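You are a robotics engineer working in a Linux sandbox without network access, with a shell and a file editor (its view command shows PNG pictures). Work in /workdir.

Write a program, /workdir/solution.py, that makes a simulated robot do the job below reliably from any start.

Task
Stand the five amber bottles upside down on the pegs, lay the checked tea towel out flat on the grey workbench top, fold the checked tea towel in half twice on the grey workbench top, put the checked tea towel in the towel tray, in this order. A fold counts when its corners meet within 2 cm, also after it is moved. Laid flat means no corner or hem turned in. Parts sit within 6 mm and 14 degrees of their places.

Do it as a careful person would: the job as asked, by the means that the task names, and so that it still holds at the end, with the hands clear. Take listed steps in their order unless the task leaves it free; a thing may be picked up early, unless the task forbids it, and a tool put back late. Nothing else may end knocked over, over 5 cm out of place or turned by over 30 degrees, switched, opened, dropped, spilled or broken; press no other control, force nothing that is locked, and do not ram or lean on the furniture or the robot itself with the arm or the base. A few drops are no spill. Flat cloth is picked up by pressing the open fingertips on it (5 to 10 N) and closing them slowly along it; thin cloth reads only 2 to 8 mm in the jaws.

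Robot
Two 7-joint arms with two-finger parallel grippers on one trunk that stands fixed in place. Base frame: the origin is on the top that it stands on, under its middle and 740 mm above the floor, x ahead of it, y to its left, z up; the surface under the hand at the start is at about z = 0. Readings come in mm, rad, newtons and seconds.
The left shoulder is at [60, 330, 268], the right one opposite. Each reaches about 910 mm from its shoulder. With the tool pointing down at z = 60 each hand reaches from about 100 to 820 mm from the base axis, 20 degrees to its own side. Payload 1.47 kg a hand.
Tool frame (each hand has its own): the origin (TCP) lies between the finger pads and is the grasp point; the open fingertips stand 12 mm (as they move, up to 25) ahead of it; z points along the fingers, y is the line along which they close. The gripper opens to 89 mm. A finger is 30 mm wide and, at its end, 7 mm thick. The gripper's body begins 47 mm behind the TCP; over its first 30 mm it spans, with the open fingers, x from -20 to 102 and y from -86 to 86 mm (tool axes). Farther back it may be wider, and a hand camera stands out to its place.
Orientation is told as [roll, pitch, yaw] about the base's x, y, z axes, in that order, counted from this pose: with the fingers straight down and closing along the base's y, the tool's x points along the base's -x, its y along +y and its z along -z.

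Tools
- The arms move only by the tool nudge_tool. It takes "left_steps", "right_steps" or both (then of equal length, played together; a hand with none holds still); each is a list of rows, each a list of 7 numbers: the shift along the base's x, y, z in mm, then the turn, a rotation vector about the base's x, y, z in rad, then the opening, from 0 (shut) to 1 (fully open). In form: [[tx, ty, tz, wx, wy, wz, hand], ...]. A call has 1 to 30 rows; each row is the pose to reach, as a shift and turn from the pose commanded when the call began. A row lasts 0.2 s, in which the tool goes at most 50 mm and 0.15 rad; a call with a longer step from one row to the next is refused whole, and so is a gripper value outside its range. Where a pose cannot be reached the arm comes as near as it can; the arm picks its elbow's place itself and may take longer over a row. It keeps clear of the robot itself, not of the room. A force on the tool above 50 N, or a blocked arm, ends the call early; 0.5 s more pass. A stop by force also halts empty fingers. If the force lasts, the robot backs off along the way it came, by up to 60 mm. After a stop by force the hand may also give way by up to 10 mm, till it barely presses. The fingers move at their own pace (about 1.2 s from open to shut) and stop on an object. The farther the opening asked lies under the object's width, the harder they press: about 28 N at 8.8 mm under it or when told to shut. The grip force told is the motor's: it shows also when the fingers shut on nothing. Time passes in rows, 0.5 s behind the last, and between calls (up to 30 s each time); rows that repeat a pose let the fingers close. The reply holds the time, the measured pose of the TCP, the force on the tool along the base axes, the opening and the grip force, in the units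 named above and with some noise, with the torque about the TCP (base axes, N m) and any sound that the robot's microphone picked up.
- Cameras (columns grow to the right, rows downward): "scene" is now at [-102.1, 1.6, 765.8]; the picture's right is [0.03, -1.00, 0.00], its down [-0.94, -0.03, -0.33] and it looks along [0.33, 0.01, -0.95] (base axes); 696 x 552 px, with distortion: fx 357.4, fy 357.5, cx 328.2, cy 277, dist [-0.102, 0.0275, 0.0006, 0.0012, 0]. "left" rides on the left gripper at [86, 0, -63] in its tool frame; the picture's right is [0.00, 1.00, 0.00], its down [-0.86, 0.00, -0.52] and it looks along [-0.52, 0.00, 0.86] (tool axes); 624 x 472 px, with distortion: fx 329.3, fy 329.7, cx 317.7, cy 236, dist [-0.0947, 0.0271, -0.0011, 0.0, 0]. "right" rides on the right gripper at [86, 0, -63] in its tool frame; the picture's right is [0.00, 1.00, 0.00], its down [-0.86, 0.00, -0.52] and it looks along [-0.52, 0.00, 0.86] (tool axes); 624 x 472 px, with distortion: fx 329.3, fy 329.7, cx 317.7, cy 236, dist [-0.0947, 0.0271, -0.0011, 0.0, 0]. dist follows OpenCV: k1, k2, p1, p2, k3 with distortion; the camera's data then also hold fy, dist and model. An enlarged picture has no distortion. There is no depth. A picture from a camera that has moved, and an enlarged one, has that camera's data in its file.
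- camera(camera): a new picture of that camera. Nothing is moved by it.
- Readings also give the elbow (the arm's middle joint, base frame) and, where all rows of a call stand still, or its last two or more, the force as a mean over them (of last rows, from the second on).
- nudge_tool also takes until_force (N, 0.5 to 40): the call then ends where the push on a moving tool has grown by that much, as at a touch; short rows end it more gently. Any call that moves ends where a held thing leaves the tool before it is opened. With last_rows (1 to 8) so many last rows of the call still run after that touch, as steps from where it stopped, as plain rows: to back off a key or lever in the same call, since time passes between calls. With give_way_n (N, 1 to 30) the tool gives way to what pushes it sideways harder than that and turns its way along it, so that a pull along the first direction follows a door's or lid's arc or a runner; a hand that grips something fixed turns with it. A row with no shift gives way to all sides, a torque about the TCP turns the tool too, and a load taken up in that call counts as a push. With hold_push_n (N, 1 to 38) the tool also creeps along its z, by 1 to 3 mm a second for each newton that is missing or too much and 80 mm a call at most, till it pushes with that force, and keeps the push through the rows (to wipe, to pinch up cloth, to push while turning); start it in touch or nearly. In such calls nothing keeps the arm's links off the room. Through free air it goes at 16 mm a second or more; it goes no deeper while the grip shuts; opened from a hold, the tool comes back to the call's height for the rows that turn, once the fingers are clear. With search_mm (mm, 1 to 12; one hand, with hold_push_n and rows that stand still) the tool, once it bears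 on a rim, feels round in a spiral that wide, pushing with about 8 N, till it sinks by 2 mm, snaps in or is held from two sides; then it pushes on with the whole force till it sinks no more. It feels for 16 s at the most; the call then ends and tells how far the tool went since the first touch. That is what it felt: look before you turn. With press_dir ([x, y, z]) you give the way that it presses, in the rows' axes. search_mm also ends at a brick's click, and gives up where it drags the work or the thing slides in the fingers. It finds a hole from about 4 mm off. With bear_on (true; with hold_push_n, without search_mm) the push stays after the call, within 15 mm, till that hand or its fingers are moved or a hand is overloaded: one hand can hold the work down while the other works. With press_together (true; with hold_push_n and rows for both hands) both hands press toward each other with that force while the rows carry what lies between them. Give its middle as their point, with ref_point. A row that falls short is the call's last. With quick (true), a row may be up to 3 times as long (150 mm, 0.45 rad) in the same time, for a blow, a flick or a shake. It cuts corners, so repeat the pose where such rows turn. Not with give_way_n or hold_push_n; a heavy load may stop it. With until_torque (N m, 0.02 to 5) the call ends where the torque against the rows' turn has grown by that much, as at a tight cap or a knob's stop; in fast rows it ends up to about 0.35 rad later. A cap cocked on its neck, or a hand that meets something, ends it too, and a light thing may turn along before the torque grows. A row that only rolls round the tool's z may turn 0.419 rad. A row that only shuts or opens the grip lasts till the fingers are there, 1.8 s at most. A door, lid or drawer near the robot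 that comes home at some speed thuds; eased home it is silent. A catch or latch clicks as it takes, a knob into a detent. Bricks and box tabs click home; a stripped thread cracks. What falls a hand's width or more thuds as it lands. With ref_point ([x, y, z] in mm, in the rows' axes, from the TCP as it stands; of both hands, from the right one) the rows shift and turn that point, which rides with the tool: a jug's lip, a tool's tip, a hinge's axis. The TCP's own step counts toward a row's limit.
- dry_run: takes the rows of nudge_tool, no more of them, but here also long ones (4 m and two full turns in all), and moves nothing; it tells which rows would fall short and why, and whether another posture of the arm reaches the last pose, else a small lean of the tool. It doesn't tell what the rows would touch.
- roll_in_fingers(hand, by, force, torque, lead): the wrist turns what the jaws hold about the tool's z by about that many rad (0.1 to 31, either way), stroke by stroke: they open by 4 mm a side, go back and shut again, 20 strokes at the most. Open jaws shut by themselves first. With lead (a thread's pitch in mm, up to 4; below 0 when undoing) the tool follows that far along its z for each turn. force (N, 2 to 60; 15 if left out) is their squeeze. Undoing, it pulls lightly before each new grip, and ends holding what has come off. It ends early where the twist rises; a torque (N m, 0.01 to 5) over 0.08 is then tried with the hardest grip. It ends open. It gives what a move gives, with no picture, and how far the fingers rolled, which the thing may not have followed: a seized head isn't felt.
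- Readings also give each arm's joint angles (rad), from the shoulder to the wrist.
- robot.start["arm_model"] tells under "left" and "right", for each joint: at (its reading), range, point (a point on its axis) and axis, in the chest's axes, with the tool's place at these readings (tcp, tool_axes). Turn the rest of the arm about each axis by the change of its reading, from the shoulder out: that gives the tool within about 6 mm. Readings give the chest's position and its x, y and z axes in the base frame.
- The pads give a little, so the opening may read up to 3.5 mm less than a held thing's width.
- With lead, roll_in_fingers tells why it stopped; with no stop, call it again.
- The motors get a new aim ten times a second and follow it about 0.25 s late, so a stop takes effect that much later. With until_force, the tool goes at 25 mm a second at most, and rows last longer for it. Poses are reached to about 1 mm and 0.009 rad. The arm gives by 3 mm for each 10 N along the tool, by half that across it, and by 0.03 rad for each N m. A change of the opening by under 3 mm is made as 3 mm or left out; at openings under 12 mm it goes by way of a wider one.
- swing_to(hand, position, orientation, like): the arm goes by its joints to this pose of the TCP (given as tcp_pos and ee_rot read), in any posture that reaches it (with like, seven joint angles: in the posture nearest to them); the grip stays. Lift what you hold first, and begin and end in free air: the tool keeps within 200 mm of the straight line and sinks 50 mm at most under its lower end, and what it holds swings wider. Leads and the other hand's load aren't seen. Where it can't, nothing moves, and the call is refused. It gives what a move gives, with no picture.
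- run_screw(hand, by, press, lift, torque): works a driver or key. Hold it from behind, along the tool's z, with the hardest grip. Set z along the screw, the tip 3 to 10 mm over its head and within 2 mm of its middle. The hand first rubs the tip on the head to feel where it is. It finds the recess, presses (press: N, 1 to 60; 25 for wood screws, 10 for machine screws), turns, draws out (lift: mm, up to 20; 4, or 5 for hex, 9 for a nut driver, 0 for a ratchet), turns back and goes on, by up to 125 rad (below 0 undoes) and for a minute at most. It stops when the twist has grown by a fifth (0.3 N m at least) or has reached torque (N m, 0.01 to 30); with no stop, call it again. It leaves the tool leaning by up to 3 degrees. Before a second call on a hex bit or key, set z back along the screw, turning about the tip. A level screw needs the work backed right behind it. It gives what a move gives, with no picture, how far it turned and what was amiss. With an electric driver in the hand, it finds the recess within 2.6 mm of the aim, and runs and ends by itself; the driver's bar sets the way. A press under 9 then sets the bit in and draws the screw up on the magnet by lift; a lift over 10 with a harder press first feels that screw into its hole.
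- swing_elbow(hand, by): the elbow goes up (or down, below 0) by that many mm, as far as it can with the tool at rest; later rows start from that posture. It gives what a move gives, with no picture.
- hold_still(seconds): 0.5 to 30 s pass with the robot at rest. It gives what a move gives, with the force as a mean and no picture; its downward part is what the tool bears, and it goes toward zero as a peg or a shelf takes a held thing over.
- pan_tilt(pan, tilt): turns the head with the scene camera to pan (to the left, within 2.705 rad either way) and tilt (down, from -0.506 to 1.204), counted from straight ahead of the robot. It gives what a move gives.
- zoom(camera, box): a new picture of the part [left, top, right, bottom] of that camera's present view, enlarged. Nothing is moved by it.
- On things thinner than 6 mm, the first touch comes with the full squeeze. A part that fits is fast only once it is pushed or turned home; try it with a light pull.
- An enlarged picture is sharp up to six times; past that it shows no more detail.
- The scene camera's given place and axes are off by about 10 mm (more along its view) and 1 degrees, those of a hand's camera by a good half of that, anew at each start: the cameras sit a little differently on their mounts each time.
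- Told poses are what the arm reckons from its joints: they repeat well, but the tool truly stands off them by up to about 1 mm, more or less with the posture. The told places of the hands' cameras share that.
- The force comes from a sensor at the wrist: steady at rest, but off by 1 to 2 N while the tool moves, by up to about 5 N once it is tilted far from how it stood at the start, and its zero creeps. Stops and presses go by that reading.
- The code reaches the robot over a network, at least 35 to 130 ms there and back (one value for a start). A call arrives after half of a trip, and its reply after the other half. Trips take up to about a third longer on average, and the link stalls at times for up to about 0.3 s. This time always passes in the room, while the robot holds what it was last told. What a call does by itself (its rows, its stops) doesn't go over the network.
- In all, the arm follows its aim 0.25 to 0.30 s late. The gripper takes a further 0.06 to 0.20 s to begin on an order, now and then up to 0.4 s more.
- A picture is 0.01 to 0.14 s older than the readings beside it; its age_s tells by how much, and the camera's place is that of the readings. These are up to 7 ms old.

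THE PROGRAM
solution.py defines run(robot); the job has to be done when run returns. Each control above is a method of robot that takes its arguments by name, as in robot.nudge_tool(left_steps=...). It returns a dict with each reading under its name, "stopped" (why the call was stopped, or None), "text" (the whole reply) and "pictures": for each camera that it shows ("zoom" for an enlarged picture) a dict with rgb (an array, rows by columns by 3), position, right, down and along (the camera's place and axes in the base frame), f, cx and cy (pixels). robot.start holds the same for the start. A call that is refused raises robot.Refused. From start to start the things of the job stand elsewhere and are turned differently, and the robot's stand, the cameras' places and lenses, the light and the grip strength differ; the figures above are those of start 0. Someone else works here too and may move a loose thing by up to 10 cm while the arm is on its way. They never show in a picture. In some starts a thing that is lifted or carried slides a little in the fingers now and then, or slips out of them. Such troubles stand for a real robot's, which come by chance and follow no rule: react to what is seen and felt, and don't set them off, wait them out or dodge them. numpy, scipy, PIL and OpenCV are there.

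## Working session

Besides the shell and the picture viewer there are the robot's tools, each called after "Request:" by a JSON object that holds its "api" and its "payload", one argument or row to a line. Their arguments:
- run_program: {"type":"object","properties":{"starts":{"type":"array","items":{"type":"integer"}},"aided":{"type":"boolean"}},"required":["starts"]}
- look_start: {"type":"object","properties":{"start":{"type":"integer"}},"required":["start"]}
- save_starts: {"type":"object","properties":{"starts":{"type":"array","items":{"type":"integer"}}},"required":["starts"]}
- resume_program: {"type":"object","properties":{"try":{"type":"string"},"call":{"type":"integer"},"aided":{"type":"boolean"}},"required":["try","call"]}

Start 0 reads:
time: 0.0
left_tcp_pos: [378.3, 101.0, 300.0]
left_ee_rot: [0.0, 0.0, 0.0]
left_ft_force: [0.0, 0.0, 0.0]
left_ft_torque: [0.0, 0.0, 0.0]
left_gripper_width: 88.8
left_grip_force: 0.1
left_joint angles: [0.864, -0.3, -0.208, 2.135, -0.065, 1.304, -2.461]
left_elbow: [44.0, 366.0, 563.1]
right_tcp_pos: [355.6, -163.3, 349.0]
right_ee_rot: [0.002, 0.0, 0.0]
right_ft_force: [0.0, 0.0, 0.0]
right_ft_torque: [0.0, 0.0, 0.0]
right_gripper_width: 88.8
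right_grip_force: 0.0
right_joint angles: [1.105, -0.532, -0.436, 2.133, -0.216, 1.499, -2.403]
right_elbow: [31.9, -435.8, 544.9]
chest position: [-0.1, 0.0, 268.1]
chest axes: [[1.0, 0.0, 0.0], [0.0, 1.0, 0.0], [0.0, 0.0, 1.0]]
head pan, tilt: [0.028, 1.239]
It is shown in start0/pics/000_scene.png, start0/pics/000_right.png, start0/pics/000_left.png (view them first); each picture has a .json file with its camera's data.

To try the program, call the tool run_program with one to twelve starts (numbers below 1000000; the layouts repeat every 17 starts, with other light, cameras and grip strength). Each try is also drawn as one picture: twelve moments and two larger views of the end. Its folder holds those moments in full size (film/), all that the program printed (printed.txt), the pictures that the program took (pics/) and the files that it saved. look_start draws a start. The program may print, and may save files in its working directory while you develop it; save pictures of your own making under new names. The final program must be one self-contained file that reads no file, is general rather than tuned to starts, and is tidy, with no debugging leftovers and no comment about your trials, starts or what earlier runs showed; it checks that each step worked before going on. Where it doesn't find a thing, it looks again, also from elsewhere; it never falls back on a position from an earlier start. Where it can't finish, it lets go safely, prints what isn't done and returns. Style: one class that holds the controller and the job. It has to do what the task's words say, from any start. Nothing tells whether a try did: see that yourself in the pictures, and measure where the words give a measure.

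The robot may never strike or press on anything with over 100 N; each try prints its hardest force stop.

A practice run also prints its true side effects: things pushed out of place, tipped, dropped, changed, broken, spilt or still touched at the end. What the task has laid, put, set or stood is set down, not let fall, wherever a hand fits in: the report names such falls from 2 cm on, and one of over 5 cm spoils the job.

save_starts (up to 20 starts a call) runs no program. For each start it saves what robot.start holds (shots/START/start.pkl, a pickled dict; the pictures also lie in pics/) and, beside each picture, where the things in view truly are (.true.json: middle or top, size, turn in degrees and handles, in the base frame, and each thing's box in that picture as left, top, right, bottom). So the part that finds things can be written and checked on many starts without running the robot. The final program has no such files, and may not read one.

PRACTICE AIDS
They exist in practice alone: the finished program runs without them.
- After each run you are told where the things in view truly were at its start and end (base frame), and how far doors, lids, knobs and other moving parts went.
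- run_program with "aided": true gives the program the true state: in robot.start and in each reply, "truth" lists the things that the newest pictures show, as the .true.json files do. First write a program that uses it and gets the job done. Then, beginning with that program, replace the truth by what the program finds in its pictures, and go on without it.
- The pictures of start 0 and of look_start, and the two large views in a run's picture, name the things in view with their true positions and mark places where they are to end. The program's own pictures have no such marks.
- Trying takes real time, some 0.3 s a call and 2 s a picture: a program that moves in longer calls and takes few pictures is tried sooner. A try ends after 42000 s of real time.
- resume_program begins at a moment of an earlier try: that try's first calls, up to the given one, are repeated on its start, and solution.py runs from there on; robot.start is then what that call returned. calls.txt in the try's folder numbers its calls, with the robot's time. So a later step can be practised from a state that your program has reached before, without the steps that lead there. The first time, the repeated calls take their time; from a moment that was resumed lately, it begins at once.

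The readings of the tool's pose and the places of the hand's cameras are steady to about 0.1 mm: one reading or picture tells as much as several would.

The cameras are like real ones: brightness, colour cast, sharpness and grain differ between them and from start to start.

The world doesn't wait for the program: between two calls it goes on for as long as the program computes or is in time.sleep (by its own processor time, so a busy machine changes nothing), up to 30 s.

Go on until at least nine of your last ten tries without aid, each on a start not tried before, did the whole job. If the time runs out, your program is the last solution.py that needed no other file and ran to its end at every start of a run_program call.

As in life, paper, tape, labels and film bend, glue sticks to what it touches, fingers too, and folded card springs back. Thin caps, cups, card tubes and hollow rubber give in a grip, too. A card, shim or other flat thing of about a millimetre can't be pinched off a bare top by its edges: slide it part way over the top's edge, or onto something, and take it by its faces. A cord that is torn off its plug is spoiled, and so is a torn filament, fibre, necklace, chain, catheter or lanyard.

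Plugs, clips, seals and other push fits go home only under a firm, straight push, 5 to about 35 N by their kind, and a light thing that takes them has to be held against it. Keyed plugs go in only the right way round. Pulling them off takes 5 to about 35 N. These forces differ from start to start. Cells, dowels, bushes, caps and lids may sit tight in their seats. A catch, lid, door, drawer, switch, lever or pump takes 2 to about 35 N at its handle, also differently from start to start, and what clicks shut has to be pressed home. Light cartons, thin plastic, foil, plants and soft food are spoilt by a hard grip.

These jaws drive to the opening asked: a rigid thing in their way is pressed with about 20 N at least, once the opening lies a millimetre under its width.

```bash
cd /workdir; ls -laR . | head -50; cat start0/pics/*.json; nproc; free -g; python3 -V
```

```text
.:
total 16
drwxr-xr-x  4 agent agent 4096 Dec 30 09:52 .
drwxr-xr-x 22 root  root  4096 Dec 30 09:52 ..
drwxr-xr-x  2 agent agent 4096 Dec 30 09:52 pics
drwxr-xr-x  3 agent agent 4096 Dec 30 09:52 start0

./pics:
total 8
drwxr-xr-x 2 agent agent 4096 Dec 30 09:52 .
drwxr-xr-x 4 agent agent 4096 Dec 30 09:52 ..

./start0:
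total 12
drwxr-xr-x 3 agent agent 4096 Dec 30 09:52 .
drwxr-xr-x 4 agent agent 4096 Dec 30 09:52 ..
drwxr-xr-x 2 agent agent 4096 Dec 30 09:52 pics

./start0/pics:
total 1280
drwxr-xr-x 2 agent agent   4096 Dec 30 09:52 .
drwxr-xr-x 3 agent agent   4096 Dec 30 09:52 ..
-rw-r--r-- 1 agent agent    264 Jan  1  1970 000_left.json
-rw-r--r-- 1 agent agent 317433 Jan  1  1970 000_left.png
-rw-r--r-- 1 agent agent    269 Jan  1  1970 000_right.json
-rw-r--r-- 1 agent agent 388097 Jan  1  1970 000_right.png
-rw-r--r-- 1 agent agent    270 Jan  1  1970 000_scene.json
-rw-r--r-- 1 agent agent 580538 Jan  1  1970 000_scene.png
{"position": [292.4, 101.2, 363.3], "right": [0.0011, 1.0, 0.0011], "down": [0.856, -0.0015, 0.517], "along": [0.517, 0.0003, -0.856], "f": 329.3, "cx": 317.7, "cy": 236.0, "fy": 329.7, "dist": [-0.0947, 0.0271, -0.0011, 0.0, 0], "model": "radial", "age_s": 0.022}{"position": [269.8, -162.7, 412.5], "right": [0.0008, 1.0, 0.0014], "down": [0.8557, -0.0015, 0.5175], "along": [0.5175, 0.0008, -0.8557], "f": 329.3, "cx": 317.7, "cy": 236.0, "fy": 329.7, "dist": [-0.0947, 0.0271, -0.0011, 0.0, 0], "model": "radial", "age_s": 0.021}{"position": [-102.1, 1.6, 765.8], "right": [0.0281, -0.9996, 0.0], "down": [-0.9449, -0.0265, -0.3261], "along": [0.326, 0.0092, -0.9453], "f": 357.4, "cx": 328.2, "cy": 277.0, "fy": 357.5, "dist": [-0.102, 0.0275, 0.0006, 0.0012, 0], "model": "radial", "age_s": 0.022}2
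               total        used        free      shared  buff/cache   available
Mem:               3           0           3           0           0           3
Swap:              0           0           0
Python 3.13.15
```

View /workdir/start0/pics/000_scene.png

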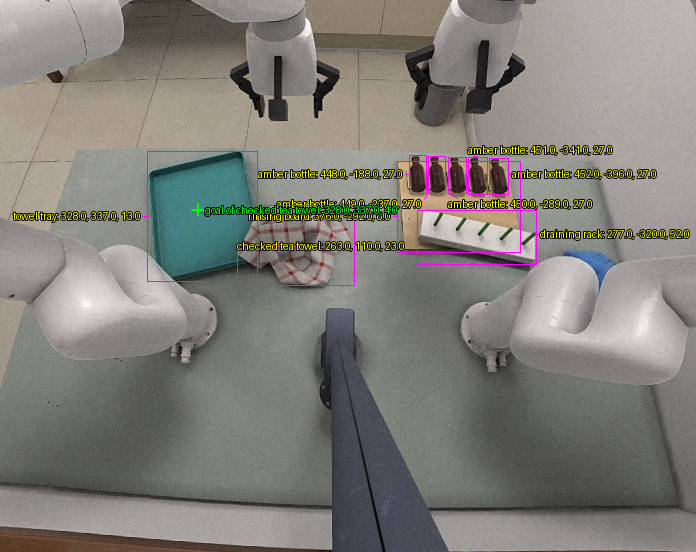

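View /workdir/start0/pics/000_right.png

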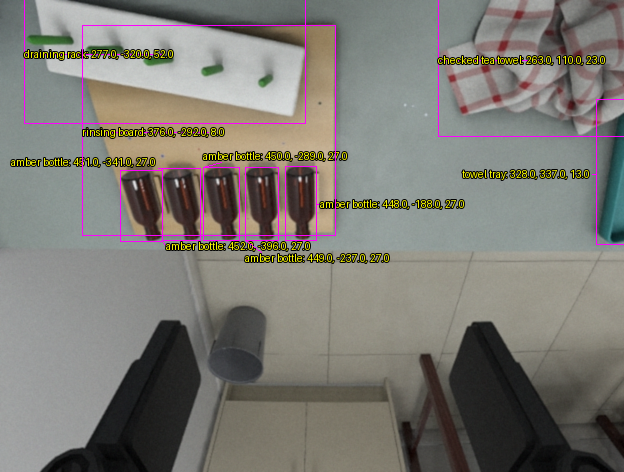

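View /workdir/start0/pics/000_left.png

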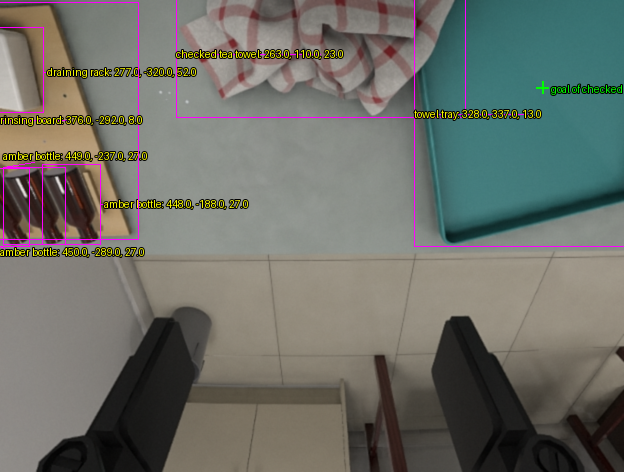

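Request:
{"api": "save_starts", "payload": {
  "starts": [0,1,2,3,4,5,6,7,8,9,10,11,12,13,14,15,16]
}}

```text
shots/0: start.pkl, pics/000_scene.true.json, pics/000_right.true.json, pics/000_left.true.json
shots/1: start.pkl, pics/000_scene.true.json, pics/000_right.true.json, pics/000_left.true.json
shots/2: start.pkl, pics/000_scene.true.json, pics/000_right.true.json, pics/000_left.true.json
shots/3: start.pkl, pics/000_scene.true.json, pics/000_right.true.json, pics/000_left.true.json
shots/4: start.pkl, pics/000_scene.true.json, pics/000_right.true.json, pics/000_left.true.json
shots/5: start.pkl, pics/000_scene.true.json, pics/000_right.true.json, pics/000_left.true.json
shots/6: start.pkl, pics/000_scene.true.json, pics/000_right.true.json, pics/000_left.true.json
shots/7: start.pkl, pics/000_scene.true.json, pics/000_right.true.json, pics/000_left.true.json
shots/8: start.pkl, pics/000_scene.true.json, pics/000_right.true.json, pics/000_left.true.json
shots/9: start.pkl, pics/000_scene.true.json, pics/000_right.true.json, pics/000_left.true.json
shots/10: start.pkl, pics/000_scene.true.json, pics/000_right.true.json, pics/000_left.true.json
shots/11: start.pkl, pics/000_scene.true.json, pics/000_right.true.json, pics/000_left.true.json
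shots/12: start.pkl, pics/000_scene.true.json, pics/000_right.true.json, pics/000_left.true.json
shots/13: start.pkl, pics/000_scene.true.json, pics/000_right.true.json, pics/000_left.true.json
shots/14: start.pkl, pics/000_scene.true.json, pics/000_right.true.json, pics/000_left.true.json
shots/15: start.pkl, pics/000_scene.true.json, pics/000_right.true.json, pics/000_left.true.json
shots/16: start.pkl, pics/000_scene.true.json, pics/000_right.true.json, pics/000_left.true.json
```

```bash
cd /workdir; ls shots/0 shots/0/pics; cat shots/0/pics/000_scene.true.json; echo; python3 -c "
import pickle
d=pickle.load(open('shots/0/start.pkl','rb'))
for k,v in d.items():
    if k=='pictures':
        for c,p in v.items(): print(c,{a:(b if a!='rgb' else b.shape) for a,b in p.items()})
    else: print(k,v)
"; pip list 2>/dev/null
```

```text
shots/0:
pics
start.pkl

shots/0/pics:
000_left.json
000_left.png
000_left.true.json
000_right.json
000_right.png
000_right.true.json
000_scene.json
000_scene.png
000_scene.true.json
{"time_s": 0.0, "things": [{"name": "draining rack", "centre": [277.0, -320.0, 52.0], "size": [270.0, 70.0, 85.0], "yaw": -101.0, "tilt": 0, "foot_top_z": [9.0, 94.0], "box": [417, 210, 536, 264]}, {"name": "amber bottle", "centre": [452.0, -396.0, 27.0], "size": [36.0, 36.0, 92.0], "yaw": 91.0, "tilt": 90, "foot_top_z": [8.0, 46.0], "box": [489, 158, 508, 194]}, {"name": "amber bottle", "centre": [451.0, -341.0, 27.0], "size": [36.0, 36.0, 92.0], "yaw": 91.0, "tilt": 90, "foot_top_z": [8.0, 46.0], "box": [468, 157, 487, 194]}, {"name": "amber bottle", "centre": [450.0, -289.0, 27.0], "size": [36.0, 36.0, 92.0], "yaw": 91.0, "tilt": 90, "foot_top_z": [8.0, 46.0], "box": [448, 157, 466, 193]}, {"name": "amber bottle", "centre": [449.0, -237.0, 27.0], "size": [36.0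, 36.0, 92.0], "yaw": 91.0, "tilt": 90, "foot_top_z": [8.0, 46.0], "box": [428, 156, 445, 193]}, {"name": "amber bottle", "centre": [448.0, -188.0, 27.0], "size": [36.0, 36.0, 92.0], "yaw": 91.0, "tilt": 90, "foot_top_z": [8.0, 46.0], "box": [409, 155, 426, 193]}, {"name": "checked tea towel", "centre": [263.0, 110.0, 23.0], "corners": [[354.0, 159.0, 11.0], [220.0, 238.0, 9.0], [157.0, 29.0, 10.0], [270.0, -31.0, 1.0]], "top_z": 80.0, "own_corners": [[270.0, -31.0, 1.0], [325.0, 90.0, 2.0], [213.0, 196.0, 16.0], [191.0, 89.0, 1.0]], "lies_open": 0.26, "box": [237, 205, 354, 285]}, {"name": "grey workbench top", "top": [123.0, 28.0, 0.0], "size": [1420.0, 810.0], "yaw": 90.0}, {"name": "towel tray", "top": [328.0, 337.0, 4.0], "size": [242.0, 302.0], "yaw": 106.0}, {"name": "rinsing board", "centre": [376.0, -292.0, 8.0], "size": [290.0, 254.0, 16.0], "yaw": 91.0, "tilt": 0, "foot_top_z": [0.0, 16.0], "box": [397, 161, 520, 252]}, {"name": "towel tray", "centre": [328.0, 337.0, 13.0], "size": [250.0, 310.0, 25.0], "yaw": 106.0, "tilt": 0, "foot_top_z": [0.0, 25.0], "box": [147, 151, 257, 281]}]}
stopped None
text time: 0.0
left_tcp_pos: [378.3, 101.0, 300.0]
left_ee_rot: [0.0, 0.0, 0.0]
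left_ft_force: [0.0, 0.0, 0.0]
left_ft_torque: [0.0, 0.0, 0.0]
left_gripper_width: 88.8
left_grip_force: 0.1
left_joint angles: [0.864, -0.3, -0.208, 2.135, -0.065, 1.304, -2.461]
left_elbow: [44.0, 366.0, 563.1]
right_tcp_pos: [355.6, -163.3, 349.0]
right_ee_rot: [0.002, 0.0, 0.0]
right_ft_force: [0.0, 0.0, 0.0]
right_ft_torque: [0.0, 0.0, 0.0]
right_gripper_width: 88.8
right_grip_force: 0.0
right_joint angles: [1.105, -0.532, -0.436, 2.133, -0.216, 1.499, -2.403]
right_elbow: [31.9, -435.8, 544.9]
chest position: [-0.1, 0.0, 268.1]
chest axes: [[1.0, 0.0, 0.0], [0.0, 1.0, 0.0], [0.0, 0.0, 1.0]]
head pan, tilt: [0.028, 1.239]
time 0.0
left_tcp_pos [378.3, 101.0, 300.0]
left_ee_rot [0.0, 0.0, 0.0]
left_ft_force [0.0, 0.0, 0.0]
left_ft_torque [0.0, 0.0, 0.0]
left_gripper_width 88.8
left_grip_force 0.1
left_joint angles [0.864, -0.3, -0.208, 2.135, -0.065, 1.304, -2.461]
left_elbow [44.0, 366.0, 563.1]
right_tcp_pos [355.6, -163.3, 349.0]
right_ee_rot [0.002, 0.0, 0.0]
right_ft_force [0.0, 0.0, 0.0]
right_ft_torque [0.0, 0.0, 0.0]
right_gripper_width 88.8
right_grip_force 0.0
right_joint angles [1.105, -0.532, -0.436, 2.133, -0.216, 1.499, -2.403]
right_elbow [31.9, -435.8, 544.9]
chest position [-0.1, 0.0, 268.1]
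chest axes [[1.0, 0.0, 0.0], [0.0, 1.0, 0.0], [0.0, 0.0, 1.0]]
head pan, tilt [0.028, 1.239]
scene {'position': array([-102.1,    1.6,  765.8]), 'right': array([ 0.0281, -0.9996,  0.    ]), 'down': array([-0.9449, -0.0265, -0.3261]), 'along': array([ 0.326 ,  0.0092, -0.9453]), 'f': 357.4, 'cx': 328.2, 'cy': 277.0, 'fy': 357.5, 'dist': array([-0.102 ,  0.0275,  0.0006,  0.0012,  0.    ]), 'model': 'radial', 'age_s': 0.022, 'rgb': (552, 696, 3)}
right {'position': array([ 269.8, -162.7,  412.5]), 'right': array([8.0e-04, 1.0e+00, 1.4e-03]), 'down': array([ 0.8557, -0.0015,  0.5175]), 'along': array([ 5.175e-01,  8.000e-04, -8.557e-01]), 'f': 329.3, 'cx': 317.7, 'cy': 236.0, 'fy': 329.7, 'dist': array([-0.0947,  0.0271, -0.0011,  0.    ,  0.    ]), 'model': 'radial', 'age_s': 0.021, 'rgb': (472, 624, 3)}
left {'position': array([292.4, 101.2, 363.3]), 'right': array([0.0011, 1.    , 0.0011]), 'down': array([ 0.856 , -0.0015,  0.517 ]), 'along': array([ 5.17e-01,  3.00e-04, -8.56e-01]), 'f': 329.3, 'cx': 317.7, 'cy': 236.0, 'fy': 329.7, 'dist': array([-0.0947,  0.0271, -0.0011,  0.    ,  0.    ]), 'model': 'radial', 'age_s': 0.022, 'rgb': (472, 624, 3)}
arm_model {'left': {'at': [0.86324, -0.30107, -0.20839, 2.13419, -0.06388, 1.30306, -2.46039], 'range': [[-3.05433, 3.05433], [-2.02458, 2.05949], [-3.05433, 3.05433], [-0.05236, 3.15905], [-3.05433, 3.05433], [-1.65806, 3.10669], [-3.05433, 3.05433]], 'point': [[60.0, 330.0, 0.0], [60.0, 330.0, 0.0], [3.5, 396.0, 279.9], [43.7, 365.8, 295.1], [319.3, 148.8, 278.9], [319.3, 148.8, 278.9], [378.3, 101.0, 181.9]], 'axis': [[0.0, 0.0, -1.0], [0.76, 0.6499, 0.0], [0.1927, -0.2253, -0.955], [0.6152, 0.786, -0.0613], [-0.7492, 0.607, 0.2649], [0.6296, 0.7769, 0.0003], [0.0001, -0.0005, 1.0]], 'slides': [False, False, False, False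, False, False, False], 'tcp': [378.3, 101.1, 32.1], 'tool_axes': [[-1.0, -0.0002, 0.0001], [-0.0002, 1.0, 0.0005], [-0.0001, 0.0005, -1.0]]}, 'right': {'at': [1.10479, -0.53163, -0.43651, 2.13367, -0.21607, 1.49837, -2.40384], 'range': [[-3.05433, 3.05433], [-2.02458, 2.05949], [-3.05433, 3.05433], [-0.05236, 3.15905], [-3.05433, 3.05433], [-1.65806, 3.10669], [-3.05433, 3.05433]], 'point': [[60.0, -330.0, 0.0], [60.0, -330.0, 0.0], [-6.7, -462.7, 252.6], [31.5, -436.0, 276.7], [299.4, -214.8, 327.8], [299.4, -214.8, 327.8], [355.7, -163.6, 230.8]], 'axis': [[0.0, 0.0, 1.0], [-0.8934, 0.4494, 0.0], [-0.2278, -0.4529, 0.862], [-0.6459, 0.7328, 0.2143], [0.7378, 0.6712, -0.0714], [-0.6729, 0.7397, 0.0005], [0.0004, 0.001, -1.0]], 'slides': [False, False, False, False, False, False, False], 'tcp': [355.7, -163.4, 81.0], 'tool_axes': [[-1.0, -0.0003, -0.0004], [-0.0003, 1.0, 0.001], [0.0004, 0.001, -1.0]]}}
```

```bash
cd /workdir; python3 -c "
from PIL import Image, ImageDraw
import pickle
for g in range(3):
    im=Image.new('RGB',(696*3,400*2))
    for k in range(6):
        s=g*6+k
        if s>16: break
        d=pickle.load(open(f'shots/{s}/start.pkl','rb'))
        i=Image.fromarray(d['pictures']['scene']['rgb']).crop((0,40,696,440))
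        ImageDraw.Draw(i).text((5,5),str(s),fill='yellow',font_size=24)
        im.paste(i,((k%3)*696,(k//3)*400))
    im.save(f'/tmp/m{g}.png')
"
```

```text
(no output)
```

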